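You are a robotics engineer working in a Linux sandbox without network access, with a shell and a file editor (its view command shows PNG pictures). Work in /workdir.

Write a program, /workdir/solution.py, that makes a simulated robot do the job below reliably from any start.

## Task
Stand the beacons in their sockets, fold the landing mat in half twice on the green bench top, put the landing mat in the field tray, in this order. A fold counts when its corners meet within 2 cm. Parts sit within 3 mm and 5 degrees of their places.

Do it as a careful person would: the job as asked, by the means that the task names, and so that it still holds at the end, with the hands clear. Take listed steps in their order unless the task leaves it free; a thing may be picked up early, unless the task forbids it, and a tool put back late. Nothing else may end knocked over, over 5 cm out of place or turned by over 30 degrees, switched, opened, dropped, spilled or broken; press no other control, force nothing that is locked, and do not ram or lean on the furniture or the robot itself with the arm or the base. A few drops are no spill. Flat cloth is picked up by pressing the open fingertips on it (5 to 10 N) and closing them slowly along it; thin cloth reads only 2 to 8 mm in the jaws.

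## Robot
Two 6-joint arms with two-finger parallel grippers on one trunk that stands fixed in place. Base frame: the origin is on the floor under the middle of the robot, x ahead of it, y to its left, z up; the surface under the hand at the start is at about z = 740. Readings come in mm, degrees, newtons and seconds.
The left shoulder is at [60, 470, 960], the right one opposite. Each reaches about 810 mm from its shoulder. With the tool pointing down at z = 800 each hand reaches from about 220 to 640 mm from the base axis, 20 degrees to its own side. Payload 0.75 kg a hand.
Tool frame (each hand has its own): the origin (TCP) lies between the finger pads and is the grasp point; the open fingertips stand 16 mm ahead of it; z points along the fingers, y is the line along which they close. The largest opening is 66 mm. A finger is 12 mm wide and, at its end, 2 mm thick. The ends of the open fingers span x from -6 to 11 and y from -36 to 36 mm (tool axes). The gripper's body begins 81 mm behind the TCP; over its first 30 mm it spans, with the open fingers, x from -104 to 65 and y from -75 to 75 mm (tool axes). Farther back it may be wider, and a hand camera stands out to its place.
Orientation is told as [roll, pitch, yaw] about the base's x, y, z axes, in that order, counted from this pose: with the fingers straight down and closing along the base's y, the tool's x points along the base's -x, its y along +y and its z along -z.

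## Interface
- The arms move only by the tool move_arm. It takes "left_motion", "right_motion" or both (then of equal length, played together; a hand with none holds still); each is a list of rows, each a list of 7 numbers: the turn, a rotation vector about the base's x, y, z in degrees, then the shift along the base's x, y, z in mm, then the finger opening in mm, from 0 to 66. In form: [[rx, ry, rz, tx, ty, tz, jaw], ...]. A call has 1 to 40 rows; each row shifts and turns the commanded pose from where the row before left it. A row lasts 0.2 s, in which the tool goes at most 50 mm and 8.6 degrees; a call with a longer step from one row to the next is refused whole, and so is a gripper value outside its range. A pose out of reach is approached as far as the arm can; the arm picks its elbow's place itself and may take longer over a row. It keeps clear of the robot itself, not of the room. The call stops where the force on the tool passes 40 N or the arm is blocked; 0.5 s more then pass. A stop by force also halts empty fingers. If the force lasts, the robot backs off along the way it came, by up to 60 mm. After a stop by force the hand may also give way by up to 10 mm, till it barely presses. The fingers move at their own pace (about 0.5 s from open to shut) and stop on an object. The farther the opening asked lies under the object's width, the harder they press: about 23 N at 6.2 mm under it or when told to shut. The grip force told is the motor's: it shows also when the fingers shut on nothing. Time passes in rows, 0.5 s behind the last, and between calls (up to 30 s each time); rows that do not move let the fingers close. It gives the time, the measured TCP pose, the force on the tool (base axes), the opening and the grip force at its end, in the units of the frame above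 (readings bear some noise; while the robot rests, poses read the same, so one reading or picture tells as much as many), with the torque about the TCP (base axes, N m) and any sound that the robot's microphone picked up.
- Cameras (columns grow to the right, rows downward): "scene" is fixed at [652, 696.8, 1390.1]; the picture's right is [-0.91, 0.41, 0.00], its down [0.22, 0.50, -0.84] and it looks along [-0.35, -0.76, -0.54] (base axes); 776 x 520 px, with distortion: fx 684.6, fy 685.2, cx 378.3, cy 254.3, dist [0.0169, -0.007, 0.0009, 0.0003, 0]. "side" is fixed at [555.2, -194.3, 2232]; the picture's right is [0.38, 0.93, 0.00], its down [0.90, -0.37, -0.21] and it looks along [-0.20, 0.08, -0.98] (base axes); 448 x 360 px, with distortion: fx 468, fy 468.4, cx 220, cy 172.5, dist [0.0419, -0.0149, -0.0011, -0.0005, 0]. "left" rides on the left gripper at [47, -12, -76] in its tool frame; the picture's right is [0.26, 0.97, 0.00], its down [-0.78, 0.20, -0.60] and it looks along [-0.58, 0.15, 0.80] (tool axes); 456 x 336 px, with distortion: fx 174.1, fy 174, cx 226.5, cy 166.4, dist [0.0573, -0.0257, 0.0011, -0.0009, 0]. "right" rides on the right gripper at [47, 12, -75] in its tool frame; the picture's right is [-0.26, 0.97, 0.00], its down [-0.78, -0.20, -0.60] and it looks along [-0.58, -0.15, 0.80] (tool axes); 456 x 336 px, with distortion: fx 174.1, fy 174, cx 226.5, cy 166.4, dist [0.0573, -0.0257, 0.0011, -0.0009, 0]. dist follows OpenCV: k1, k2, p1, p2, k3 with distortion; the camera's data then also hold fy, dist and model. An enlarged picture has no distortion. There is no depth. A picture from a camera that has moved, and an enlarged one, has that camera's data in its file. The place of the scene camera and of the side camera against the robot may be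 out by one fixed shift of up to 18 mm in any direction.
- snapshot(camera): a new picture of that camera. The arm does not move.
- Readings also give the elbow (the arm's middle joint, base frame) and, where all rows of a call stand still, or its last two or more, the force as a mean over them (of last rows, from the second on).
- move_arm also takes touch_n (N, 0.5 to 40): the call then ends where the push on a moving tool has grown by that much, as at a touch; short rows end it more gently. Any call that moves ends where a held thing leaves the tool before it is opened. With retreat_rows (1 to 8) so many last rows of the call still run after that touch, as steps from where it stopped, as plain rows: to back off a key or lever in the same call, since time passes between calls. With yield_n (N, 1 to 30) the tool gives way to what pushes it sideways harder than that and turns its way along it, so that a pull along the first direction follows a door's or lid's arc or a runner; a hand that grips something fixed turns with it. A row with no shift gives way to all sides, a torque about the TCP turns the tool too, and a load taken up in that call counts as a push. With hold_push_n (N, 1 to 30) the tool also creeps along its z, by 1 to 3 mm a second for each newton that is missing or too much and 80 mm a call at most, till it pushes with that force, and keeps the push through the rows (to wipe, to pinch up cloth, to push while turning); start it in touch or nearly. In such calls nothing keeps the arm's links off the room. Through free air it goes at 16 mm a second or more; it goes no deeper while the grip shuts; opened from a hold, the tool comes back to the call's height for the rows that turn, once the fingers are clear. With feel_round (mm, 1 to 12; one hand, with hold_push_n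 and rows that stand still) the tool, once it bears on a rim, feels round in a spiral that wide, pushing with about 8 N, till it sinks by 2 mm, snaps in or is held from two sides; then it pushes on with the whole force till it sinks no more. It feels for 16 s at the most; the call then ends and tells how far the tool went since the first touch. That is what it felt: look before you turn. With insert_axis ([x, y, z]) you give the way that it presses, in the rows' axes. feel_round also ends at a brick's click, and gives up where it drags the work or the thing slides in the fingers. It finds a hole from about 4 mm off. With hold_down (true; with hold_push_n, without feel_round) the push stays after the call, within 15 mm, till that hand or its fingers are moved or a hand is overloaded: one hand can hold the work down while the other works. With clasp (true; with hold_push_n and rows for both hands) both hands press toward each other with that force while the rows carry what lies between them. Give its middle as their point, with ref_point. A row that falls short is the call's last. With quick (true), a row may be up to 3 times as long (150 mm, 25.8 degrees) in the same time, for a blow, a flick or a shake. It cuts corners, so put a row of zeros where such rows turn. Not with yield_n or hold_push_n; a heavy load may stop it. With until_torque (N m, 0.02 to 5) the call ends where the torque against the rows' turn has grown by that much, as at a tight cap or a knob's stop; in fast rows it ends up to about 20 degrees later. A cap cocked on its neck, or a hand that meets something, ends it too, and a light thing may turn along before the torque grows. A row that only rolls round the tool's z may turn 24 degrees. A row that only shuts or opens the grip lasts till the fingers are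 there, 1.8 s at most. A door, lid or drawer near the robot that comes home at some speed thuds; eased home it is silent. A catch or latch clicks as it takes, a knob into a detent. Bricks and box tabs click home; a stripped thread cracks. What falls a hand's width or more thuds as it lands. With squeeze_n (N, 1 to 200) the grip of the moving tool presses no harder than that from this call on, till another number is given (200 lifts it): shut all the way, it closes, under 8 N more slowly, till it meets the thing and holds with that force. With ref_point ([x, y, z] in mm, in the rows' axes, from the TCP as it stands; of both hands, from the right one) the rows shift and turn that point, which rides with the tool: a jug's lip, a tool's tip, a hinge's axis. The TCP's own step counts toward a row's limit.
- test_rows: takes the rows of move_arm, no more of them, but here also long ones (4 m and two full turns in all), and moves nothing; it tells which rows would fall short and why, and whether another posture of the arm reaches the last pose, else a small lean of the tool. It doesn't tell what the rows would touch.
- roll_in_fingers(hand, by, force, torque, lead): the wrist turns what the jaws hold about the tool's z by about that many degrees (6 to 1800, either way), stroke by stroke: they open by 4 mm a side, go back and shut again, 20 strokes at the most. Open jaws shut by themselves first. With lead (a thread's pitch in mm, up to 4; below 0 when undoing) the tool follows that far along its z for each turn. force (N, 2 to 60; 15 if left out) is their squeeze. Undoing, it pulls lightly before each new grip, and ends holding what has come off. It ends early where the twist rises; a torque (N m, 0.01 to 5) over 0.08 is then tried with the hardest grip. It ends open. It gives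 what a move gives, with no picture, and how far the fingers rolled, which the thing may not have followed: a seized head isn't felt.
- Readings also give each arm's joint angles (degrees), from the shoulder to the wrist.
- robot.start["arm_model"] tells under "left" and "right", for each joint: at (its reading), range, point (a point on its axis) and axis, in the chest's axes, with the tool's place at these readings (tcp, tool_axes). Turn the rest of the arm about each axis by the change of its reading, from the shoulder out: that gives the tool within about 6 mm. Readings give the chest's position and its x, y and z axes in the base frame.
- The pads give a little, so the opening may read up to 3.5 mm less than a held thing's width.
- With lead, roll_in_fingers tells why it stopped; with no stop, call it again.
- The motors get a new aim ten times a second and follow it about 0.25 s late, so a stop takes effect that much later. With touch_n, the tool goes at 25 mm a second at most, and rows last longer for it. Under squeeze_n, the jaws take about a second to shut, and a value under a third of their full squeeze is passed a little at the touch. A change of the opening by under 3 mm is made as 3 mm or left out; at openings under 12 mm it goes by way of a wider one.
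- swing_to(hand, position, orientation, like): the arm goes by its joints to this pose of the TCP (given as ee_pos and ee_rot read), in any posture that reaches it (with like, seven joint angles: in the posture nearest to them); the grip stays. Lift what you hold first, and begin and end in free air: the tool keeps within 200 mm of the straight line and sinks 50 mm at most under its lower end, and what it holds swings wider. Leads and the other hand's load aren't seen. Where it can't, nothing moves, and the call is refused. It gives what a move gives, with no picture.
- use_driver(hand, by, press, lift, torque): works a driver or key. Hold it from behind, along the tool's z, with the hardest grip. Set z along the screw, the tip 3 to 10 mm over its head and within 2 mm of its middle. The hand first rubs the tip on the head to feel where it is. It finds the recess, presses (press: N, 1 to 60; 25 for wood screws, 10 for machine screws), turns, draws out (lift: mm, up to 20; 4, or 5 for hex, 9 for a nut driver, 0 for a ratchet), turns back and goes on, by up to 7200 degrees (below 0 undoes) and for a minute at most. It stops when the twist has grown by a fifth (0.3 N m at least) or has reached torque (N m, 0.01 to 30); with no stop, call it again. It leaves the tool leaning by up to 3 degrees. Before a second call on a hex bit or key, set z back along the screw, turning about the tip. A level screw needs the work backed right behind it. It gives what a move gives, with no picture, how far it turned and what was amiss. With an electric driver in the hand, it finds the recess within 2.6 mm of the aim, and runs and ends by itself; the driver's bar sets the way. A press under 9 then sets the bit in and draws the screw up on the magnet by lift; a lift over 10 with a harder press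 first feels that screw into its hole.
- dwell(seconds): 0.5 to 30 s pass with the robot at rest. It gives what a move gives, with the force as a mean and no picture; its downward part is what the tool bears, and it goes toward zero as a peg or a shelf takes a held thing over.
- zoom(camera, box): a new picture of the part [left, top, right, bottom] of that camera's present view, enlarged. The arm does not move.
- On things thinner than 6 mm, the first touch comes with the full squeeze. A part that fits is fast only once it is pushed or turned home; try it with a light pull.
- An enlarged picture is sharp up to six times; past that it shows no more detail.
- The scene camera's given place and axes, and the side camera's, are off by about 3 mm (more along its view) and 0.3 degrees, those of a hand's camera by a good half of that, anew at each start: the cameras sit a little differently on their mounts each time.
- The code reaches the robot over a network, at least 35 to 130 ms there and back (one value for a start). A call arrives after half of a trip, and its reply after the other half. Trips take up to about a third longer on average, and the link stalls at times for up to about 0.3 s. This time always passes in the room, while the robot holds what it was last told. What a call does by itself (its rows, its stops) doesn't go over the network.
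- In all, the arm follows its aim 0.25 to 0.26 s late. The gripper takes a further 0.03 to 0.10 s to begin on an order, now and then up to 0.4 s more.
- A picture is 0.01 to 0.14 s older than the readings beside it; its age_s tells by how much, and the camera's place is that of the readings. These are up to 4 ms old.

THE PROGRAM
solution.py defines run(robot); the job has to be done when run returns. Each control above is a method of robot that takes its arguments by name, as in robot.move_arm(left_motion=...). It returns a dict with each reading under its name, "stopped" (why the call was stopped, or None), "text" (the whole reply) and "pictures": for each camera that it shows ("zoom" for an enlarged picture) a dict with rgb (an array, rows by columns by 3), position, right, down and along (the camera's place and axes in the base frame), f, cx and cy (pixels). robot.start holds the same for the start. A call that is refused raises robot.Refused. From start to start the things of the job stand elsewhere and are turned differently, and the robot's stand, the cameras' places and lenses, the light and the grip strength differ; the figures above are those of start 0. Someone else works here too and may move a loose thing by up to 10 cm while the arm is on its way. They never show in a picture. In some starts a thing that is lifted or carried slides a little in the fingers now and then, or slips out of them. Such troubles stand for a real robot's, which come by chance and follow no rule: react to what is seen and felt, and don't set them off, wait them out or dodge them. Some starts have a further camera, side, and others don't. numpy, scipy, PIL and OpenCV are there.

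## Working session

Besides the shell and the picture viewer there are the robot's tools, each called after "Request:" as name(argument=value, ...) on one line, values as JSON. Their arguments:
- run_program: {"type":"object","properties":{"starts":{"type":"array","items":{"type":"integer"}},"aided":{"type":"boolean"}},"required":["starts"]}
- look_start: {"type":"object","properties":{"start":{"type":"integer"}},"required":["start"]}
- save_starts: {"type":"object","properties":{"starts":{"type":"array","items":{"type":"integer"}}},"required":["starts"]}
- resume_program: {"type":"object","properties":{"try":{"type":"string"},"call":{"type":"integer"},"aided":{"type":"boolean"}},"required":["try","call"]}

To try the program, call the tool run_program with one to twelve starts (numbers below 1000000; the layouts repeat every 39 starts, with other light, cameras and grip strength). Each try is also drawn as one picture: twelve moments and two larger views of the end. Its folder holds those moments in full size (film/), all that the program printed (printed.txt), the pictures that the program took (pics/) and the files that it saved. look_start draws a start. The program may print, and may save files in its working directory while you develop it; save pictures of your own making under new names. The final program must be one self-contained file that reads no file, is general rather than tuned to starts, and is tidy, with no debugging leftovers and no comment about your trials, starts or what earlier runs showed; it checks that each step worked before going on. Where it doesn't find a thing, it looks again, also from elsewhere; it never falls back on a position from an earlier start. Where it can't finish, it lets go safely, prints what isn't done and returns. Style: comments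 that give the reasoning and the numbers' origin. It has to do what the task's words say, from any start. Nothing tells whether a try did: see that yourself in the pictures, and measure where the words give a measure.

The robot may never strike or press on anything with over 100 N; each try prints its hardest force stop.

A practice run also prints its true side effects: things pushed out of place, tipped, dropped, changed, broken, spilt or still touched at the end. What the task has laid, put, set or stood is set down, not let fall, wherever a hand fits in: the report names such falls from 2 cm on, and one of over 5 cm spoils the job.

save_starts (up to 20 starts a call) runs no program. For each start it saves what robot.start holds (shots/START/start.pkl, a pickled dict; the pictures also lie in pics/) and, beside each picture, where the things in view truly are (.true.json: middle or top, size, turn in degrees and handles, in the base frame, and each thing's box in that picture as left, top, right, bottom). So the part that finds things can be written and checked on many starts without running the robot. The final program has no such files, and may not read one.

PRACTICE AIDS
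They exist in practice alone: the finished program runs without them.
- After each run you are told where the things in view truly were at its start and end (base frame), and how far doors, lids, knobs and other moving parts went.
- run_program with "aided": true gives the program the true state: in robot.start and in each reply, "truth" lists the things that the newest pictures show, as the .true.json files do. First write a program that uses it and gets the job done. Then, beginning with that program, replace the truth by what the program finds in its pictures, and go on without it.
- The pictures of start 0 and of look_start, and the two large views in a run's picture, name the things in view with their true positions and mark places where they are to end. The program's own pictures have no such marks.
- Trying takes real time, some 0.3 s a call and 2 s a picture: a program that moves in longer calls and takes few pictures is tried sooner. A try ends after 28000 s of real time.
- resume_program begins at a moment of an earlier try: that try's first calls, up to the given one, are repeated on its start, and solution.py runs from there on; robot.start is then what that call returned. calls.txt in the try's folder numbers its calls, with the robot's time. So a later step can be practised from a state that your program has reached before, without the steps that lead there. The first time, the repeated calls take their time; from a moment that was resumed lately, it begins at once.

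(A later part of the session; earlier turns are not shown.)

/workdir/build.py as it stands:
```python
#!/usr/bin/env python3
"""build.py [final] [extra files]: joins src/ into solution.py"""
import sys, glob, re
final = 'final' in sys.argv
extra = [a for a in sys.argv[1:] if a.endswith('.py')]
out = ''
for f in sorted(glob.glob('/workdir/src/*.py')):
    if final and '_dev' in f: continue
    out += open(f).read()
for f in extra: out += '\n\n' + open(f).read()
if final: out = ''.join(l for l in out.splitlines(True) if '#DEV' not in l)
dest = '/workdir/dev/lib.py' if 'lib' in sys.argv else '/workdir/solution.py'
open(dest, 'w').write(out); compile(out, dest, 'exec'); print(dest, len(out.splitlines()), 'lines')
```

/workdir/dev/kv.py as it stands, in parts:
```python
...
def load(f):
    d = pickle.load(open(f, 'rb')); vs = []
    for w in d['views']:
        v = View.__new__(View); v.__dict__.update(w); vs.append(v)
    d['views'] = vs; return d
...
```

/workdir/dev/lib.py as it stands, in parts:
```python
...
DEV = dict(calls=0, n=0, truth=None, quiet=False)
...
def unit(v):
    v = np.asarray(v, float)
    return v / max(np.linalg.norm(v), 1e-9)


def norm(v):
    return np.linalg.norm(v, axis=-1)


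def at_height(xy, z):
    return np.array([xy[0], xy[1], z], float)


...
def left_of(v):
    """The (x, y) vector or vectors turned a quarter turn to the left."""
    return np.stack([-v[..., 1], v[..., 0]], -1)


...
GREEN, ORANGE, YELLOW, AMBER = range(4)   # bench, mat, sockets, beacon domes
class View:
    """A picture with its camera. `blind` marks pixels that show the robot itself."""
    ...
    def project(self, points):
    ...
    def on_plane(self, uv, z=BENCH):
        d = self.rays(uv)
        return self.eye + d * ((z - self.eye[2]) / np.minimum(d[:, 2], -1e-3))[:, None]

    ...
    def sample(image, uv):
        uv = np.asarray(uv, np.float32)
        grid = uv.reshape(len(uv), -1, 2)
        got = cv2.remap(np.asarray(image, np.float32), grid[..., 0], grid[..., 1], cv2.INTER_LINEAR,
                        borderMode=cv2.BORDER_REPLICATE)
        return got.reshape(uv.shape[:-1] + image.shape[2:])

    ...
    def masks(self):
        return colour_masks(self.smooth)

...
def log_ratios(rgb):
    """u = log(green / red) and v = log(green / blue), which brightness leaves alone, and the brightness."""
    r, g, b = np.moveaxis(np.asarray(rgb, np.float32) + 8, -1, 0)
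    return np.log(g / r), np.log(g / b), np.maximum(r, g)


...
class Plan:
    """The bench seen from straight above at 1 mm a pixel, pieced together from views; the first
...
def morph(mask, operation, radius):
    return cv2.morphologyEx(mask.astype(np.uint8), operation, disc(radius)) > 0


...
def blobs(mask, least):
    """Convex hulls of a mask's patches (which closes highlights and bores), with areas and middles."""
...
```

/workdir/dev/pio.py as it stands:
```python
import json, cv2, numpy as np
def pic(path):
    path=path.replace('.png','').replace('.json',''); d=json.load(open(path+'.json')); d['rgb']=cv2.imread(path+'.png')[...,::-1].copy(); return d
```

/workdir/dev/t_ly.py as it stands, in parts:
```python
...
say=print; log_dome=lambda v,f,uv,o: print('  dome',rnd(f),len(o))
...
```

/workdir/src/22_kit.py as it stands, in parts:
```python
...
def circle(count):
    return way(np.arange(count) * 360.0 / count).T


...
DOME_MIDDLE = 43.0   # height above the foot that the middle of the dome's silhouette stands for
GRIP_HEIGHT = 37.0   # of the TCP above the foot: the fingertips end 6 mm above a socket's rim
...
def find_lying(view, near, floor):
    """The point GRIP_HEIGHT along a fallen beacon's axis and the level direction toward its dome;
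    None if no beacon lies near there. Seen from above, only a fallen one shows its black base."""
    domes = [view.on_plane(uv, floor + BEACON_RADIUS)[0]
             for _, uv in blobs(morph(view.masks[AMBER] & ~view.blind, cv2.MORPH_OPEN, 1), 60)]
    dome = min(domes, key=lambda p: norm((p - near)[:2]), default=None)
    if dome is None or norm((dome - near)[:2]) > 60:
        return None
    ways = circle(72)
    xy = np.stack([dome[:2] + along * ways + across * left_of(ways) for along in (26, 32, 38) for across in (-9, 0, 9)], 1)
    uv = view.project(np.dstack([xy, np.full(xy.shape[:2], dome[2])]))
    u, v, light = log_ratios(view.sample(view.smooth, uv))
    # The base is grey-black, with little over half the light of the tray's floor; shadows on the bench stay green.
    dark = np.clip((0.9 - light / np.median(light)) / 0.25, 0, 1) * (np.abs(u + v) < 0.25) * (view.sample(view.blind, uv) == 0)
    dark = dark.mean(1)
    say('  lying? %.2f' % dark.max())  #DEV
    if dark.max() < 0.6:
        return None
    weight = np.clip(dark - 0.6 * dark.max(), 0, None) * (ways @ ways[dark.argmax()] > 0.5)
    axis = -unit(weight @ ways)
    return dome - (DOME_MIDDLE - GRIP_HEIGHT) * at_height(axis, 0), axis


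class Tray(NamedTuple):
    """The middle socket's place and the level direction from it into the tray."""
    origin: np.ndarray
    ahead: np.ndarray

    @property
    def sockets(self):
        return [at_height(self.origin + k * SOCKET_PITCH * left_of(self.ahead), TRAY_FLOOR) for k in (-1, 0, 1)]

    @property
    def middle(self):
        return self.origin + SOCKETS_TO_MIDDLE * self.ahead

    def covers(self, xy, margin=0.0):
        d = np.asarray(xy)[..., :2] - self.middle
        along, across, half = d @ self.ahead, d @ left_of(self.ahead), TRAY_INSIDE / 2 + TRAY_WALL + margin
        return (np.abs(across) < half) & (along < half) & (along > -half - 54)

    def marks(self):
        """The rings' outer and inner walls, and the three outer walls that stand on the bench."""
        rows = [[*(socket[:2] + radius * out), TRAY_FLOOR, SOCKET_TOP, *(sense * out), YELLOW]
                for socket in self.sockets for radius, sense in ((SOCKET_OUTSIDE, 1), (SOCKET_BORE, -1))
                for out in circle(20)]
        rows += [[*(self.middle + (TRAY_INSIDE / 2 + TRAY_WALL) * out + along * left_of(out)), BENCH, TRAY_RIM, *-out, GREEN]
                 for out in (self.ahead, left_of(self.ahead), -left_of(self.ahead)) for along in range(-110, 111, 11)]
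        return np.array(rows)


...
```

```bash
cd /workdir && cat dev/e12.py dev/t_ly.py dev/kv.py dev/m.py
```

```text
Z3 = np.zeros(3)
PINCH_JAWS, OUTSIDE, INSET = 42.0, 4.0, 12.0
K = dict(zip(SIDES, (1, -1)))
LAY = {0: [235, 317], 1: [301, 219], 2: [263, 219], 3: [249, 216], 4: [242, 228], 5: [283, 242], 6: [208, 274], 7: [300, 297], 8: [257, 231], 9: [269, 239], 10: [345, 335], 11: [281, 293], 12: [201, 255], 13: [211, 231], 14: [307, 235], 15: [272, 247], 16: [251, 296], 17: [324, 262], 18: [315, 384], 19: [282, 221], 20: [311, 267], 21: [257, 369], 22: [222, 349], 23: [212, 223], 24: [341, 282], 25: [266, 253], 26: [334, 302], 27: [250, 227], 28: [202, 240], 29: [334, 375], 30: [252, 274], 31: [259, 214], 32: [218, 221], 33: [268, 329], 34: [344, 340], 35: [261, 271], 36: [222, 293], 37: [350, 337], 38: [238, 198]}
def which(robot):
    t = robot.start['truth']; t = t['things'] if isinstance(t, dict) else t
    c = np.array([m for m in t if m['name'] == 'landing mat'][0]['own_corners'])[0, :2]
    return min(LAY, key=lambda k: norm(c - LAY[k]))
class Hold(NamedTuple):
    edge: np.ndarray
    inward: np.ndarray
    heading: float
    lean: float = 0.0
    jaws: float = PINCH_JAWS
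    def pose(self, height=0.0):
        return tips_at(at_height(self.edge + (self.jaws / 2 - OUTSIDE) * self.inward, BENCH + 1 + height), tool_axes(self.heading, self.lean))
def upright(side, hold):
    return min((hold._replace(lean=l) for l in range(-30, 46, 5)), key=lambda h: abs(h.lean) + 20 * max(0, 18 - reach_to_spare(side, h.pose())))
def corner_near(view, guess, radius=60):
    mat = Mat(Plan([view], guess.tip - 120, guess.tip + 120))
    if mat.outline is None: return guess
    near = norm(mat.outline - guess.tip) < radius
    if not near.any(): return guess
    c = mat.corner_at(int(np.where(near, -mat.outline @ guess.inward, -1e9).argmax()))
    save_plan('corner', mat.plan, [mat.outline, [c.tip + 40 * c.port, c.tip, c.tip + 40 * c.starboard]], [guess.tip])
    say('  corner d%d' % DEV['n'], rnd(c.tip), 'was', rnd(guess.tip), 'angle', rnd(np.degrees(np.arccos(c.port @ c.starboard))))
    return c
def corner_hold(side, c):
    k = K[side]; hi = heading_of(c.inward)
    return upright(side, Hold(c.tip + INSET * way(hi - 45 * k), way(hi + 45 * k), hi - 45 * k))
def edge_near(view, hold):
    plan = Plan([view], hold.edge - 110, hold.edge + 110); mat = Mat(plan)
    if mat.outline is None: return hold
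    d = mat.outline - hold.edge
    ok = (np.abs(d @ left_of(hold.inward)) < 9) & (np.abs(d @ hold.inward) < 25) & (plan.at(morph(plan.known, cv2.MORPH_ERODE, 3), mat.outline) > 0.5)
    save_plan('edge', plan, [mat.outline], [hold.edge])
    if ok.sum() < 8: return hold
    off = np.percentile(d[ok] @ hold.inward, 20); say('  edge d%d off %.1f' % (DEV['n'], off))
    return hold._replace(edge=hold.edge + off * hold.inward)
def squeeze(rig, room, holds, refine):
    sides = list(holds); up = lambda h: {s: holds[s].pose(h) for s in sides}
    rig.go(up(80), step=48.0, jaws={s: holds[s].jaws for s in sides}, squeeze_n=20)
    for s in sides: holds[s] = refine(s, rig.hand_view(s, room.marks)[0])
    rig.go(up(35)); rig.go(up(17))
    for s in sides: rig.hand_view(s, room.marks)
    rig.settle(up(12), within=2.0, degrees=0.5, tries=3)
    rig.hold_still(sides, 8, hold_push_n=9, hold_down=True, insert_axis=DOWN)
    rig.play({s: [(Z3, Z3, 0)] * 2 for s in sides}, hold_push_n=9, insert_axis=DOWN)
    return {s: rig.pose(s) for s in sides}
def pinch(rig, room, holds, refine):
    sides = list(holds); at = squeeze(rig, room, holds, refine)
    weak = [s for s in sides if rig.readings[s + '_finger_force'] < 12]
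    if weak: rig.play({s: [(Z3, Z3, 3.5), (Z3, Z3, 0)] for s in weak})
    rig.lift(sides, 35, 12.0)
    say('PINCH', {s: rig.opening(s) for s in sides})
    return {s: at[s].p + TIP * at[s].R[:, 2] for s in sides if rig.opening(s) > 0.9}
def predrag(rig, room, side, c, far):
    hold = corner_hold(side, c); need = 12 - stand_clearance(hold.pose())
    if need < 4: return False
    need = max(need, 262 - c.tip[0])
    point = at_height(hold.edge + far * hold.inward + 25 * way(hold.heading), BENCH + 1); end = point + [need + 10, 0, 0]
    hd = heading_of(point - SHOULDER[side]); pose = tips_at(point, reaching(side, end, tool_axes(hd)).R)
    rig.go({side: pose.shifted(100 * UP)}, step=48.0, jaws={side: 20}); rig.hand_view(side, room.marks)
    rig.go({side: pose.shifted(45 * UP)}); rig.go({side: pose.shifted(16 * UP)})
    rig.hold_still([side], 8, hold_push_n=4, insert_axis=DOWN)
    rig.go({side: rig.pose(side).shifted(end - point)}, step=10.0, hold_push_n=4, insert_axis=DOWN)
    rig.lift([side], 85, 30.0)
    say('PREDRAG', side, rnd(need), rnd(c.tip))
    return True
def shots(rig, tag, low, high, hands=(), marks=None, **extra):
    views = [rig.fixed_view(n, box(low, high)) for n in rig.fixed] + [rig.hand_view(s, marks)[0] for s in hands]
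    keep(tag, rig, views, **extra); return views
def near_corners(mat):
    cs = sorted(mat.corners(), key=lambda c: c.tip[0])[:2]; cs.sort(key=lambda c: -c.tip[1])
    return dict(zip(SIDES, cs))
def square(tip, inward): return Corner(np.array(tip[:2], float), way(heading_of(inward) + 45), way(heading_of(inward) - 45))
def holding(rig):
    lost = [s for s in SIDES if rig.opening(s) < 0.9]
    if lost: raise Trouble('lost ' + str(lost))
def fold_over(rig, room, corners, offsets, axes, longest, flop, width, tag, truth):
    """corners: target corners; offsets: held corner's distance outward from the tips."""
    def over(d, h):
        a, b = (corners[s].tip for s in SIDES); along = unit(a - b)
        back = left_of(along) * np.sign(left_of(along) @ corners['left'].inward + left_of(along) @ corners['right'].inward)
        extra = max(0.0, norm(a - b) - offsets['left'] - offsets['right'] - longest) / 2
        return {s: reaching(s, at_height(corners[s].tip - K[s] * (offsets[s] + extra) * along + (d + flop) * back, BENCH + h), axes(s, along), tag == 'F2' and s == 'right') for s in SIDES}
    def path(pts, **kw):
        rig.follow({s: [over(*p)[s] for p in pts] for s in SIDES}, **kw); holding(rig)
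    r = width - 14; arc = lambda a: (width - r * np.cos(np.radians(a)), r * np.sin(np.radians(a)))
    for pts in ([arc(105), arc(80)], [arc(50)]):
        path(pts, step=25)
        views = {s: rig.hand_view(s, room.marks)[0] for s in SIDES}
        keep(tag + 'look', rig, list(views.values()), guess={s: tuple(corners[s]) for s in SIDES})
        for s in SIDES:
            c = corner_near(views[s], corners[s], 45); t = truth(s)
            say('AIM', tag, s, 'seen-true', rnd(c.tip - t) if t is not None else None)
            corners[s] = square(c.tip if t is None or norm(c.tip - t) < 14 else t, corners[s].inward)
    path([arc(28), (8, 28)], step=18); rig.settle(over(0, 8), within=2.5, degrees=2); holding(rig)
    keep(tag + 'before', rig, [rig.hand_view(s)[0] for s in SIDES])
    tips = np.array([rig.tips(s) for s in SIDES]) - [0, 0, 740]; say(tag + 'BEFORE', rnd(own()), 'tips', rnd(tips), 'aim', rnd([corners[s].tip for s in SIDES]), 'off', rnd(list(offsets.values())))
    rig.set_jaws(dict.fromkeys(SIDES, 20))
    rig.lift(SIDES, 80, 20.0)
    keep(tag + 'above', rig, [rig.hand_view(s)[0] for s in SIDES])
    rig.park()
    return tips
def run(robot):
    try: job(robot)
    except Trouble as t: say('GAVE UP', t); print('GAVE UP', t)
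def job(robot):
    n = which(robot); DEV['quiet'] = True
    rig = Rig(robot); room = Room(rig); room.survey(); set_frame(room, room.look_at_mat())
    Beacons(rig, room).run(); say('BEACONS done')
    rig.park()
    corners = near_corners(room.look_at_mat())
    for s in SIDES:
        if predrag(rig, room, s, corners[s], 270 if s == 'left' else 130):
            rig.park(); corners = near_corners(room.look_at_mat())
    def refine(s, view):
        corners[s] = corner_near(view, corners[s]); return corner_hold(s, corners[s])
    got = {}
    for attempt in range(3):
        got.update(pinch(rig, room, {s: corner_hold(s, corners[s]) for s in SIDES if s not in got}, refine))
        room.cloth = room.cloth[:0]
        if len(got) == 2: break
    holding(rig)
    offsets = {s: (got[s][:2] - corners[s].tip) @ way(corner_hold(s, corners[s]).heading) for s in SIDES}
    yc = 80; longest = MAT - sum(offsets.values()) - 3
    def both(x, h, slack=0): return {s: reaching(s, np.array([x, yc + k * (longest - slack) / 2, BENCH + h]), tool_axes(-90 * k)) for s, k in K.items()}
    def path(pts, **kw): rig.follow({s: [both(*p)[s] for p in pts] for s in SIDES}, **kw); holding(rig)
    rig.go({s: rig.pose(s).shifted([30, 0, 130]) for s in SIDES}, step=30)
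    def drape(kind):
        path([(380, 300, 20), (330, 385, 10), (350 if kind == 2 else 255, 380)], step=30); rig.hold_still(SIDES, 6)
        rig.fixed_view('side', box((200, -200), (400, 300))); say('HANG', rnd(own()), rnd([rig.tips(s) for s in SIDES]))
        if kind == 0: path([(315, 345), (485, 170), (560, 125)], step=100, quick=True)
        if kind == 1: path([(345, 295), (445, 195), (560, 125)], step=150, quick=True)
        if kind == 2: path([(300, 380), (250, 375), (320, 315), (410, 230), (500, 160), (560, 125)], step=150, quick=True)
        rig.hold_still(SIDES, 2)
        shots(rig, 'drape%d' % kind, (220, -160), (520, 320), SIDES, room.marks); t = own()
        ok = norm(t[2] - t[3]) > 338 and t[2:, 2].max() < 16 and abs(t[2, 0] - t[3, 0]) < 30
        say('LAID', kind, 'OK' if ok else 'BAD', rnd(t[2:]), 'spacing', rnd(norm(t[2] - t[3])), 'sides', rnd([norm(t[1] - t[2]), norm(t[0] - t[3])]))
        return ok
    for j in range(5):
        if drape((n + j) % 3) and j >= 2: break
    for _ in range(2):
        t = own(); need = 300 - t[2:, 0].min()
        if need < 6: break
        x = rig.tips('left')[0]; path([(x + need + 15, 110)], step=20); rig.fixed_view('side', box((200, -200), (400, 300))); say('PULLED', rnd(own()[2:]))
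    t = own(); corners = {'left': square(t[3], [1, -1]), 'right': square(t[2], [1, 1])}
    tips = fold_over(rig, room, corners, offsets, lambda s, along: tool_axes(heading_of(-K[s] * along)), longest, 8, 160, 'F1', lambda s: own()[3 if s == 'left' else 2, :2])
    mat = room.look_at_mat((220, -200), (600, 340)); shots(rig, 'fold1', (240, -140), (520, 300)); t = own()
    say('FOLD1', rnd(t), 'err', rnd(t[0] - t[3]), rnd(t[1] - t[2]), 'rel tips', rnd(t[:2] - tips))
    # fold 2
    cs = sorted(mat.corners(), key=lambda c: c.tip[1]); right, left = (sorted(c, key=lambda c: c.tip[0]) for c in (cs[:2], cs[2:]))
    inward = unit(left[0].tip + left[1].tip - right[0].tip - right[1].tip); across = -left_of(inward); hd = heading_of(across)
    inner = max(t[1, :2] @ across, t[2, :2] @ across) - right[0].tip @ across
    ends = {'left': right[0].tip + (np.clip(inner, 0, 14) + INSET - 2) * across, 'right': right[1].tip - (INSET + 2) * across}
    for lean in range(20, 46, 2):
        holds = {'left': Hold(ends['left'], inward, hd, lean), 'right': Hold(ends['right'], inward, hd, -(lean - 20) / 2)}
        gap = gap_between(holds['left'].pose(), holds['right'].pose())
        if gap > 24: break
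    say('F2 holds', rnd(list(ends.values())), lean, 'gap', rnd(gap), 'spare', rnd([reach_to_spare(s, holds[s].pose()) for s in SIDES]), 'stand', rnd(stand_clearance(holds['left'].pose())))
    rig.go({s: holds[s].pose(130).shifted([0, 90 * K[s], 0]) for s in SIDES}, step=48.0)
    got = {}
    for attempt in range(2):
        some = {s: holds[s] for s in SIDES if s not in got}
        got.update(pinch(rig, room, some, lambda s, view: edge_near(view, some[s])))
        if len(got) == 2: break
    holding(rig); room.cloth = room.cloth[:0]
    offsets = {'left': (got['left'][:2] - (t[1, :2] + t[2, :2]) / 2) @ across, 'right': (right[1].tip - got['right'][:2]) @ across}
    longest = norm(got['left'] - got['right'])
    axes = lambda s, along: tool_axes(heading_of(-along), holds[s].lean)
    def pair(y, h):
        x = max(got['left'][0], 315)
        poses = {s: reaching(s, np.array([x + (s == 'right') * longest, y, BENCH + h]), axes(s, np.array([-1.0, 0]))) for s in SIDES}
        return poses
    def path2(pts, **kw): rig.follow({s: [pair(*p)[s] for p in pts] for s in SIDES}, **kw); holding(rig)
    y0 = got['left'][1]
    path2([(y0 - 10, 80), (-165, 170)], step=20); shots(rig, 'dragged', (240, -200), (520, 200)); say('DRAGGED', rnd(own()))
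    path2([(-165, 135)], step=15); rig.fixed_view('side', box((200, -200), (400, 300)))
    t = own(); end = (t[0, :2] + t[3, :2]) / 2
    corners = {'left': square(end, [1, -1]), 'right': square(end + [norm(left[0].tip - left[1].tip), 0], [-1, -1])}
    tips = fold_over(rig, room, corners, offsets, axes, longest, 15, 158, 'F2', lambda s: (own()[0, :2] + own()[3, :2]) / 2 if s == 'left' else None)
    mat = room.look_at_mat((220, -220), (560, 180)); shots(rig, 'fold2', (270, -150), (500, 100)); t = own()
    say('FOLD2', rnd(t), 'spread', rnd(spread(t)), 'rel tips', rnd(t[1:3] - tips[0]))
    # gather
    cs = sorted(mat.corners(), key=lambda c: c.tip[1]); spine, free = (np.mean([c.tip for c in some], 0) for some in (cs[:2], cs[2:]))
    ey = unit(spine - free); ex = left_of(ey)
    for inward, other in ((ex, ey), (ey, ex))[::1 if n % 2 else -1]:
        t = own()[:, :2]; a, b = t @ inward, t @ other
        hold = Hold(a.min() * inward + (b.max() + 5) * other, inward, heading_of(other), 0, float(np.clip(np.ptp(a) + OUTSIDE + 14, 22, 60)))
        squeeze(rig, room, {'left': hold}, lambda s, view: keep('gather', rig, [view]) or hold)
        o = rig.opening('left'); rig.go({'left': rig.pose('left').shifted(4 * UP)}); rig.set_jaws({'left': 14}); rig.lift(['left'], 70, 20.0)
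        rig.park(); room.look_at_mat((220, -220), (560, 180)); shots(rig, 'gathered', (270, -150), (500, 100)); t = own()
        say('GATHER', rnd(inward, 1), 'jaws', rnd(hold.jaws), 'o', o, rnd(t), 'spread', rnd(spread(t)))
    # carry
    mat = room.look_at_mat((220, -220), (560, 180)); cs = sorted(mat.corners(), key=lambda c: c.tip[1]); spine, free = (np.mean([c.tip for c in some], 0) for some in (cs[:2], cs[2:]))
    inward = unit(free - spine); hold = Hold(spine, inward, heading_of(-left_of(inward))); depth = norm(free - spine)
    for attempt in range(2):
        got = pinch(rig, room, {'right': hold}, lambda s, view: edge_near(view, hold))
        if got: break
    else: raise Trouble('spine')
    room.cloth = room.cloth[:0]; room.look_at_tray(); tray = room.tray; side = left_of(tray.ahead); R = tool_axes(heading_of(tray.ahead))
    at = lambda along, h: {'right': tips_at(at_height(tray.middle + along * side, BENCH + h), R)}
    H = (45, 60)[n % 2]; reach = (depth - 38) / 2 + 12
    rig.follow({'right': [at(a, h)['right'] for a, h in ((215, H), (150, H), (0, H), (-reach + 15, 35))]}, step=15)
    rig.settle(at(-reach - 12, 14), within=3, degrees=2)
    say('CARRIED', rig.opening('right')); rig.set_jaws({'right': 20}); rig.lift(['right'], 80, 20.0)
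    rig.go({'right': Pose(np.array([300.0, -150, 1050]), tool_axes(0))}, step=48.0)
    shots(rig, 'end', tray.middle - 140, tray.middle + 140); t = own()
    say('END', rnd(t), 'spread', rnd(spread(t)), 'tray', rnd(tray.middle))
exec(open('/workdir/dev/lib.py').read()); exec(open('/workdir/dev/pio.py').read())
say=print; log_dome=lambda v,f,uv,o: print('  dome',rnd(f),len(o))
for f,near,floor in (('018_start2/pics/124_right',(334,-436),744),('018_start13/pics/135_right',(433,-200),740),('018_start13/pics/138_right',(433,-200),740),('018_start20/pics/216_right',(581,-246),740),('018_start20/pics/221_right',(581,-246),740),('018_start20/pics/224_right',(581,-246),740),('018_start2/pics/118_right',(334,-436),744),('015_start15/pics/008_right',(416,-225),740)):
    try: v=View(pic('/workdir/runs/'+f))
    except Exception as e: print(f,e); continue
    print(f, find_lying(v,np.array([*near,740.]),floor))
    d=find_domes(v)
    if d: fit_dome(v,min(d,key=lambda p:norm(p[:2]-near)),3.0)
#!/usr/bin/env python3
"""kv.py ncols width view_index pkl... -> view/a.png (view_index may be a comma list; pN = plan of view N)"""
import sys, pickle, cv2, numpy as np, os
exec(open('/workdir/dev/lib.py').read())
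def load(f):
    d = pickle.load(open(f, 'rb')); vs = []
    for w in d['views']:
        v = View.__new__(View); v.__dict__.update(w); vs.append(v)
    d['views'] = vs; return d
if __name__ == '__main__':
    nc, w, idx = int(sys.argv[1]), int(sys.argv[2]), sys.argv[3].split(','); ims = []
    for f in sys.argv[4:]:
        d = load(f)
        for i in idx:
            if i[0] == 'p':
                v = d['views'][int(i[1:])]; o = d['own'][:, :2]; c = (o.min(0) + o.max(0)) / 2; h = np.array([max(130, np.ptp(o[:, 0]) / 2 + 50), max(130, np.ptp(o[:, 1]) / 2 + 40)])
                if 'fold1' in f: c[0] += 70
                if 'fold2' in f or 'gath' in f or 'end' in f: c += [60, -60]
                P = Plan([v], c - h, c + h); im = np.clip(P.rgb, 0, 255).astype(np.uint8)
                for k, p in enumerate(o): cv2.circle(im, tuple(int(x) for x in p - P.low), 2, [(0, 0, 255), (0, 255, 255), (255, 0, 255), (255, 255, 0)][k], -1)
                im = np.ascontiguousarray(im.transpose(1, 0, 2)[::-1, ::-1])
            else: im = d['views'][int(i)].rgb
            im = cv2.resize(im[..., ::-1], (w, int(im.shape[0] * w / im.shape[1])), interpolation=cv2.INTER_AREA if w < im.shape[1] else cv2.INTER_CUBIC)
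            cv2.putText(im, f.split('/')[-2].split('start')[-1] + ' ' + os.path.basename(f)[:-4], (3, 14), 0, 0.45, (0, 255, 255), 1); ims.append(im)
    H = max(i.shape[0] for i in ims); ims = [np.pad(i, ((0, H - i.shape[0]), (0, 0), (0, 0))) for i in ims]
    while len(ims) % nc: ims.append(np.zeros_like(ims[0]))
    cv2.imwrite('/workdir/view/a.png', np.vstack([np.hstack(ims[r:r + nc]) for r in range(0, len(ims), nc)]))
#!/usr/bin/env python3
"""m.py out.png ncols width files..."""
import sys, cv2, numpy as np, os
out,nc,w=sys.argv[1],int(sys.argv[2]),int(sys.argv[3]); fs=sys.argv[4:]
ims=[]
for f in fs:
    im=cv2.imread(f); h=int(im.shape[0]*w/im.shape[1]); im=cv2.resize(im,(w,h),interpolation=cv2.INTER_AREA if w<im.shape[1] else cv2.INTER_CUBIC)
    lab=os.path.basename(f)[:-4]
    if len(set(os.path.dirname(x) for x in fs))>1: lab=f.split('/')[-3 if '/pics/' in f or '/film/' in f else -2]+' '+lab
    cv2.putText(im,lab,(3,14),0,0.45,(0,255,255),1); ims.append(im)
H=max(i.shape[0] for i in ims)
ims=[np.pad(i,((0,H-i.shape[0]),(0,0),(0,0))) for i in ims]
while len(ims)%nc: ims.append(np.zeros_like(ims[0]))
cv2.imwrite(out,np.vstack([np.hstack(ims[r:r+nc]) for r in range(0,len(ims),nc)]))
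```

View /workdir/start0/pics/000_scene.png

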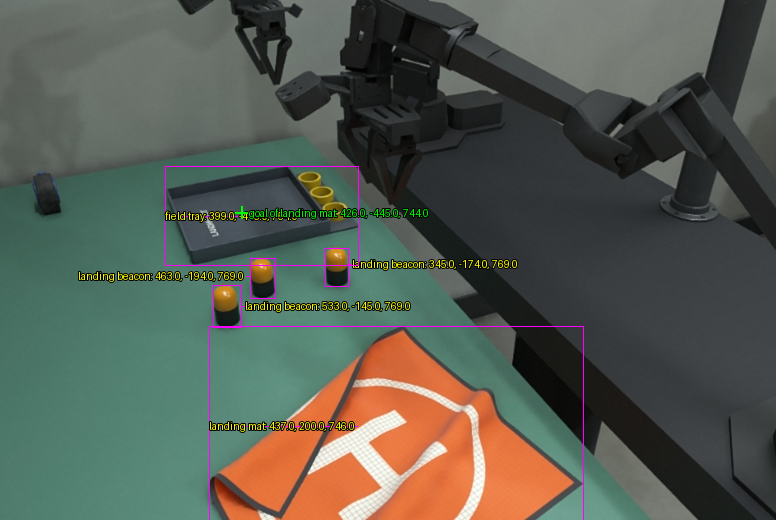

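View /workdir/runs/018_start2/pics/124_right.png

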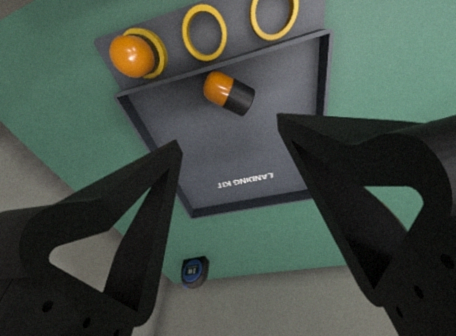

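```bash
cd /workdir && ls runs/ | tail -30; ls runs/018_start0 | head -80; cat shots/0/*.true.json 2>/dev/null | head -80
```

```text
016_start20
016_start24
016_start26
016_start35
016_start5
016_start7
017_start1
017_start10
017_start11
017_start14
017_start17
017_start19
017_start20
017_start24
017_start26
017_start35
017_start5
017_start7
018_start0
018_start10
018_start13
018_start17
018_start18
018_start2
018_start20
018_start31
018_start38
018_start4
018_start5
018_start8
calls.txt
d001_fit_scene.png
d002_mat.png
d003_fit_right.png
d004_fit_right_BAD.png
d005_fit_right_BAD.png
d006_fit_right.png
d007_fit_right.png
d008_fit_right.png
d009_fit_right.png
d010_fit_right.png
d011_fit_right.png
d012_fit_right.png
d013_fit_right.png
d014_fit_right.png
d015_fit_right.png
d016_fit_right.png
d017_fit_right.png
d018_fit_right.png
d019_fit_right.png
d020_fit_right_BAD.png
d021_fit_right_BAD.png
d022_fit_right_BAD.png
d023_fit_right_BAD.png
d024_fit_right_BAD.png
d025_fit_right.png
d026_fit_right.png
d027_fit_right.png
d028_fit_right.png
d029_fit_right.png
d030_fit_right.png
d031_fit_right.png
d032_fit_right.png
d033_fit_right.png
d034_fit_right.png
d035_fit_right_BAD.png
d036_fit_right_BAD.png
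d037_fit_right_BAD.png
d038_fit_right_BAD.png
d039_fit_right_BAD.png
d040_fit_right.png
d041_fit_right.png
d042_fit_right.png
d043_fit_right.png
d044_fit_right.png
d045_fit_right.png
d046_mat.png
d047_fit_left.png
d048_mat.png
d049_fit_left.png
d050_corner.png
d051_fit_right.png
d052_corner.png
d053_fit_left.png
d054_fit_right.png
d055_fit_left.png
d056_fit_right.png
d057_fit_left.png
d058_fit_right.png
d059_fit_left.png
d060_fit_right.png
d061_fit_left.png
d062_fit_right.png
d063_fit_left.png
d064_fit_right.png
d065_corner.png
d066_corner.png
d067_fit_left.png
d068_fit_right.png
d069_corner.png
d070_corner.png
d071_mat.png
d072_fit_left.png
d073_edge.png
d074_fit_right.png
d075_edge.png
d076_fit_left.png
d077_fit_right.png
d078_fit_left.png
d079_edge.png
```

```bash
cd /workdir && ./build.py lib && cat > dev/t_ly2.py <<'EOF'
exec(open('/workdir/dev/lib.py').read()); exec(open('/workdir/dev/pio.py').read())
ims=[]
for f,near,floor in (('018_start2/pics/124_right',(334,-436),744),('018_start13/pics/135_right',(433,-200),740),('018_start13/pics/138_right',(433,-200),740),('018_start20/pics/216_right',(581,-246),740),('018_start2/pics/118_right',(334,-436),744),('015_start15/pics/008_right',(416,-225),740)):
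    v=View(pic('/workdir/runs/'+f))
    domes=[v.on_plane(uv,floor+18)[0] for _,uv in blobs(morph(v.masks[AMBER],cv2.MORPH_OPEN,1),60)]
    d=min(domes,key=lambda p:norm(p[:2]-near))
    P=Plan([v],np.round(d[:2])-65,np.round(d[:2])+65,floor+18)
    ims.append(cv2.resize(np.clip(P.rgb*1.6,0,255).astype(np.uint8).transpose(1,0,2)[::-1,::-1,::-1],None,fx=2.5,fy=2.5))
cv2.imwrite('view/a.png',np.vstack([np.hstack(ims[:3]),np.hstack(ims[3:])]))
EOF
python3 dev/t_ly2.py
```

```text
/workdir/dev/lib.py 1178 linesTraceback (most recent call last):
  File "/workdir/dev/t_ly2.py", line 4, in <module>
    v=View(pic('/workdir/runs/'+f))
           ~~~^^^^^^^^^^^^^^^^^^^^
  File "<string>", line 3, in pic
FileNotFoundError: [Errno 2] No such file or directory: '/workdir/runs/018_start2/pics/118_right.json'
```

View /workdir/view/a.png

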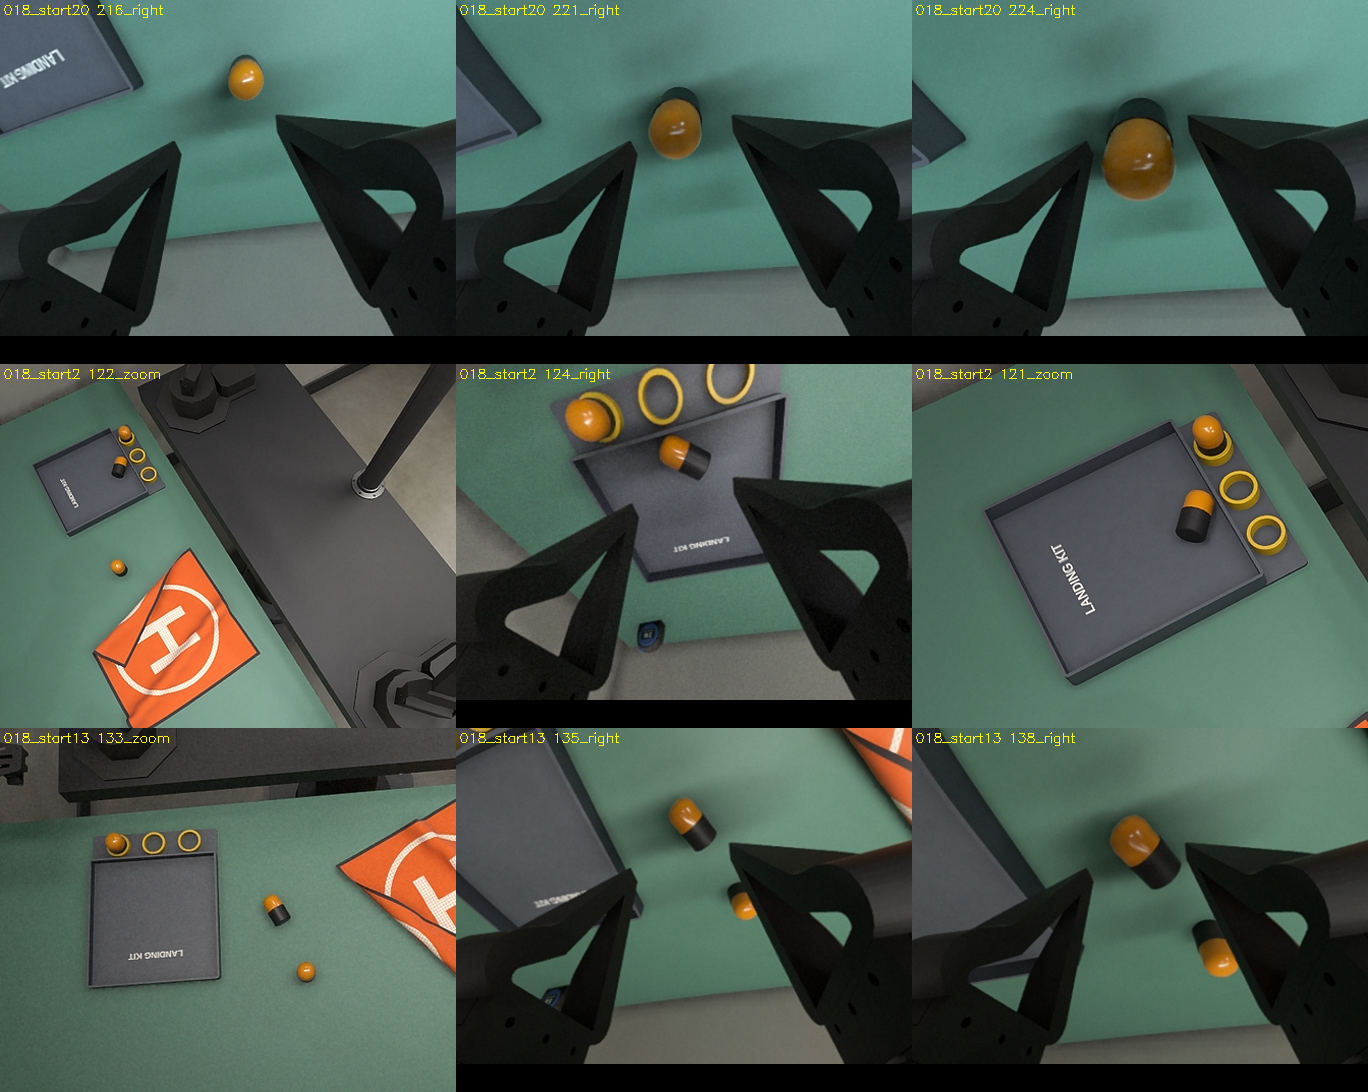

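```bash
cd /workdir && python3 - <<'EOF'
import re
p='src/22_kit.py'; s=open(p).read()
a=s.index("    ways = circle(72)\n"); b=s.index("class Tray(NamedTuple)")
s=s[:a]+'''    ways = circle(72)

    def pixels(alongs, acrosses):
        xy = np.stack([dome[:2] + a * ways + b * left_of(ways) for a in alongs for b in acrosses], 1)
        return view.project(np.dstack([xy, np.full(xy.shape[:2], dome[2])]))

    def darkness(uv):
        """The base is grey-black, with little over half the light of the tray's floor; shadows
        on the bench stay green."""
        u, v, light = log_ratios(view.sample(view.smooth, uv))
        dark = np.clip((0.9 - light / usual) / 0.25, 0, 1) * (np.abs(u + v) < 0.25)
        return (dark * (view.sample(view.blind, uv) == 0)).mean(1)

    usual = np.percentile(log_ratios(view.sample(view.smooth, pixels([36], [0])))[2], 65)
    base = darkness(pixels((22, 28, 34, 39), (-13, -5, 5, 13)))
    # A tray wall is as dark, but goes on sideways; and the dome is square where the base joins it.
    score = (base - 0.5 * darkness(pixels((24, 34), (-26, 26)))
             + 0.5 * view.sample(view.masks[AMBER], pixels((8, 11, 14), (-14, 14))).mean(1))
    score = cv2.blur(np.tile(score, 3), (1, 5))[72:144, 0]
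    say('  lying? %.2f %.2f' % (base[score.argmax()], score.max()))  #DEV
    if base[score.argmax()] < 0.5:
        return None
    weight = np.clip(score - 0.7 * score.max(), 0, None) * (ways @ ways[score.argmax()] > 0.5)
    axis = -unit(weight @ ways)
    return dome - (DOME_MIDDLE - GRIP_HEIGHT) * at_height(axis, 0), axis


'''+s[b:]
open(p,'w').write(s)
EOF
./build.py lib; python3 dev/t_ly.py; grep -h "beacon" runs/018_start13/*.txt runs/018_start2/*.txt | tail -8 | cut -c1-300
```

```text
/workdir/dev/lib.py 1190 lines
  lying? 0.73 1.01
018_start2/pics/124_right (array([ 332.0107778 , -439.58243512,  762.        ]), array([-0.70796066, -0.70625187]))
  dome [328, -442, 737] 30
  lying? 0.88 1.22
018_start13/pics/135_right (array([ 426.54473266, -202.83502425,  758.        ]), array([-0.88627443, -0.46316049]))
  dome [420, -205, 738] 29
  lying? 1.00 1.26
018_start13/pics/138_right (array([ 425.8264472 , -204.77834513,  758.        ]), array([-0.90374294, -0.42807557]))
  dome [416, -205, 731] 22
  lying? 0.00 0.42
018_start20/pics/216_right None
  dome [589, -235, 738] 36
  lying? 0.03 0.51
018_start20/pics/221_right None
  dome [580, -242, 741] 30
  lying? 0.31 0.80
018_start20/pics/224_right None
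  dome [579, -244, 740] 23
018_start2/pics/118_right [Errno 2] No such file or directory: '/workdir/runs/018_start2/pics/118_right.json'
  lying? 0.00 0.38
015_start15/pics/008_right None
  dome [412, -228, 736] 36
Trying again: the beacon is no longer where it stood
Trying again: the beacon is no longer where it stood
Trying again: the beacon is no longer where it stood
Trying again: the beacon is no longer where it stood
Trying again: the beacon is no longer where it stood
Trying again: the beacon is no longer where it stood
Trying again: the beacon is no longer where it stood
GAVE UP the beacons would not go into their sockets
```

```bash
cd /workdir && ls shots | head -3; f=$(ls shots/*/*/*side*.true.json shots/*/*side*.true.json 2>/dev/null | head -1); echo $f; python3 -c "
import json,sys
d=json.load(open('$f')); print(json.dumps(d)[:3000])"; ls runs/018_start0 | grep -v '^d0\|^d1\|^k'; grep -v "fit d\|^ [0-9]* t=" runs/018_start0/log.txt | tail -60 | cut -c1-260
```

```text
0
1
10
shots/0/pics/000_side.true.json
{"time_s": 0.0, "things": [{"name": "landing beacon", "centre": [463.0, -194.0, 769.0], "size": [36.0, 36.0, 59.0], "yaw": 178.0, "tilt": 0, "foot_top_z": [740.0, 799.0], "box": [204, 241, 216, 253]}, {"name": "landing beacon", "centre": [345.0, -174.0, 769.0], "size": [36.0, 36.0, 59.0], "yaw": -137.0, "tilt": 0, "foot_top_z": [740.0, 799.0], "box": [196, 203, 207, 215]}, {"name": "landing beacon", "centre": [533.0, -145.0, 769.0], "size": [36.0, 36.0, 59.0], "yaw": -57.0, "tilt": 0, "foot_top_z": [740.0, 799.0], "box": [227, 256, 239, 268]}, {"name": "landing mat", "centre": [437.0, 200.0, 746.0], "corners": [[235.0, 317.0, 740.0], [302.0, -12.0, 751.0], [626.0, 161.0, 756.0], [589.0, 385.0, 740.0]], "top_z": 774.0, "own_corners": [[235.0, 317.0, 740.0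], [302.0, -12.0, 751.0], [563.0, 222.0, 741.0], [589.0, 385.0, 740.0]], "lies_open": 0.82, "box": [249, 124, 394, 252]}, {"name": "green bench top", "top": [548.0, -120.0, 740.0], "size": [1280.0, 680.0], "yaw": -90.0}, {"name": "field tray", "top": [426.0, -445.0, 744.0], "size": [240.0, 240.0], "yaw": -90.0}, {"name": "field tray", "centre": [399.0, -445.0, 754.0], "size": [252.0, 306.0, 28.0], "yaw": -90.0, "tilt": 0, "foot_top_z": [740.0, 768.0], "box": [73, 199, 183, 323]}]}
calls.txt
film
film.png
log.txt
pics
printed.txt
solution.py
  tray score 0.31
tray side [282.3, -455.0] 0.8
beacons [[281, -528, 744], [278, -454, 744], [278, -383, 744]]
BEACONS done
mat [[620, 165], [582, 390], [236, 320], [303, -7]] area 0.80 True
PREDRAG left 26 [236, 320]
  TRUE mat [[267, 360, 740], [297, 5, 753], [584, 208, 741], [620, 382, 740]] top 772.0 open 0.85
mat [[631, 143], [615, 386], [266, 361], [295, 12]] area 0.83 True
  corner d50 [265, 365] was [266, 361] angle 93
  corner d52 [293, 12] was [295, 12] angle 82
PINCH {'left': 1.6, 'right': 1.7}
  TRUE mat [[274, 249, 1130], [267, -97, 1144], [307, -89, 817], [267, 248, 819]] top 1144.0 open 0.09
HANG [[273, 252, 390], [265, -94, 404], [305, -86, 77], [266, 251, 79]] [[265, 241, 1122], [264, -76, 1130]]
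  TRUE mat [[555, 251, 877], [550, -114, 883], [321, -102, 744], [334, 250, 742]] top 883.0 open 0.64
  TRUE mat [[555, 251, 877], [550, -114, 883], [321, -102, 745], [334, 250, 742]] top 883.0 open 0.64
LAID 0 OK [[319, -99, 5], [333, 253, 2]] spacing 353 sides [268, 259]
  TRUE mat [[272, 253, 1127], [270, -101, 1125], [292, -83, 805], [245, 258, 823]] top 1127.0 open 0.09
HANG [[271, 256, 387], [268, -98, 385], [290, -80, 65], [244, 261, 83]] [[264, 245, 1118], [268, -80, 1112]]
  TRUE mat [[554, 251, 876], [549, -114, 882], [319, -98, 746], [336, 253, 743]] top 882.0 open 0.64
  TRUE mat [[554, 251, 876], [549, -114, 882], [320, -98, 746], [336, 253, 743]] top 882.0 open 0.64
LAID 1 OK [[318, -95, 6], [335, 256, 3]] spacing 352 sides [267, 255]
  TRUE mat [[361, 253, 1130], [361, -102, 1120], [378, -74, 803], [329, 264, 827]] top 1130.0 open 0.1
HANG [[360, 256, 390], [359, -99, 380], [376, -71, 63], [328, 267, 87]] [[355, 247, 1121], [360, -80, 1108]]
  TRUE mat [[561, 247, 871], [554, -113, 889], [393, -96, 740], [350, 244, 746]] top 889.0 open 0.58
  TRUE mat [[561, 247, 871], [554, -113, 889], [393, -96, 740], [351, 244, 746]] top 889.0 open 0.58
  TRUE mat [[561, 247, 871], [554, -113, 889], [392, -97, 740], [351, 244, 746]] top 889.0 open 0.58
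  TRUE mat [[561, 247, 872], [554, -113, 889], [392, -97, 740], [351, 244, 746]] top 889.0 open 0.58
LAID 2 BAD [[390, -94, 0], [350, 247, 6]] spacing 344 sides [221, 245]
  TRUE mat [[271, 252, 1127], [267, -101, 1125], [305, -70, 811], [251, 248, 823]] top 1127.0 open 0.11
HANG [[270, 255, 387], [265, -98, 385], [303, -67, 71], [250, 251, 83]] [[263, 245, 1118], [264, -81, 1110]]
  TRUE mat [[556, 250, 876], [550, -110, 883], [322, -101, 740], [333, 247, 741]] top 883.0 open 0.64
LAID 0 OK [[320, -98, 0], [332, 250, 1]] spacing 349 sides [269, 261]
  TRUE mat [[482, 242, 877], [471, -109, 878], [322, -101, 740], [336, 247, 741]] top 878.0 open 0.51
  TRUE mat [[482, 242, 877], [471, -110, 878], [322, -101, 740], [336, 247, 741]] top 878.0 open 0.51
  corner d65 [333, 253] was [332, 250] angle 95
AIM F1 left seen-true [-2, 3]
  corner d66 [318, -92] was [320, -98] angle 99
AIM F1 right seen-true [-2, 6]
  TRUE mat [[413, 243, 865], [393, -99, 872], [321, -101, 744], [337, 247, 740]] top 872.0 open 0.45
  TRUE mat [[413, 243, 865], [392, -99, 872], [321, -101, 744], [337, 247, 740]] top 872.0 open 0.45
  corner d69 [334, 252] was [333, 253] angle 92
AIM F1 left seen-true [-2, 2]
  corner d70 [317, -94] was [318, -92] angle 96
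AIM F1 right seen-true [-2, 4]
  TRUE mat [[345, 242, 756], [326, -98, 760], [318, -102, 743], [337, 248, 740]] top 760.0 open 0.45
F1BEFORE [[344, 245, 16], [324, -95, 20], [316, -99, 3], [336, 251, 0]] tips [[341, 239, 7], [325, -82, 5]] aim [[334, 252], [317, -94]] off [12, 14]
  TRUE mat [[335, 245, 749], [313, -98, 744], [318, -102, 740], [337, 248, 740]] top 758.0 open 0.45
  TRUE mat [[335, 245, 750], [313, -98, 744], [318, -102, 740], [337, 248, 740]] top 758.0 open 0.45
  TRUE mat [[335, 245, 749], [313, -98, 744], [318, -102, 740], [337, 248, 740]] top 758.0 open 0.45
mat [[474, -99], [482, 240], [333, 250], [314, -95]] area 0.42 True
FOLD1 [[334, 248, 9], [311, -95, 4], [316, -99, 0], [336, 251, 0]] err [-2, -3, 9] [-5, 4, 4] rel tips [[-7, 9, 2], [-13, -14, -1]]
F2 holds [[326, -95], [460, -98]] 26 gap 27 spare [21, 31] stand 43
  edge d73 off 0.3
  edge d75 off -6.8
PINCH {'left': 0.0, 'right': 1.7}
  TRUE mat [[333, 223, 742], [328, -100, 751], [318, -93, 740], [331, 224, 740]] top 758.0 open 0.41
  edge d79 off -5.4
  TRUE mat [[333, 223, 742], [329, -101, 751], [318, -93, 740], [331, 224, 740]] top 759.0 open 0.41
PINCH {'left': 0.0}
GAVE UP lost ['left']
```

```bash
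cd /workdir && ls runs/018_start*/k*fold* runs/018_start*/k*end* | tr '\n' ' '; python3 dev/kv.py 3 440 0 runs/018_start{0,4,8}/k*_fold1.pkl runs/018_start{4,8,5}/k*_fold2.pkl runs/018_start{4,8,5}/k*_end.pkl
```

```text
runs/018_start0/k09_fold1.pkl runs/018_start10/k10_fold1.pkl runs/018_start10/k16_fold2.pkl runs/018_start10/k21_end.pkl runs/018_start17/k10_fold1.pkl runs/018_start17/k16_fold2.pkl runs/018_start18/k10_fold1.pkl runs/018_start31/k10_fold1.pkl runs/018_start31/k16_fold2.pkl runs/018_start31/k21_end.pkl runs/018_start4/k10_fold1.pkl runs/018_start4/k16_fold2.pkl runs/018_start4/k21_end.pkl runs/018_start5/k10_fold1.pkl runs/018_start5/k16_fold2.pkl runs/018_start5/k21_end.pkl runs/018_start8/k10_fold1.pkl runs/018_start8/k16_fold2.pkl Traceback (most recent call last):
  File "/workdir/dev/kv.py", line 13, in <module>
    d = load(f)
  File "/workdir/dev/kv.py", line 6, in load
    d = pickle.load(open(f, 'rb')); vs = []
                    ~~~~^^^^^^^^^
FileNotFoundError: [Errno 2] No such file or directory: 'runs/018_start8/k*_end.pkl'
```

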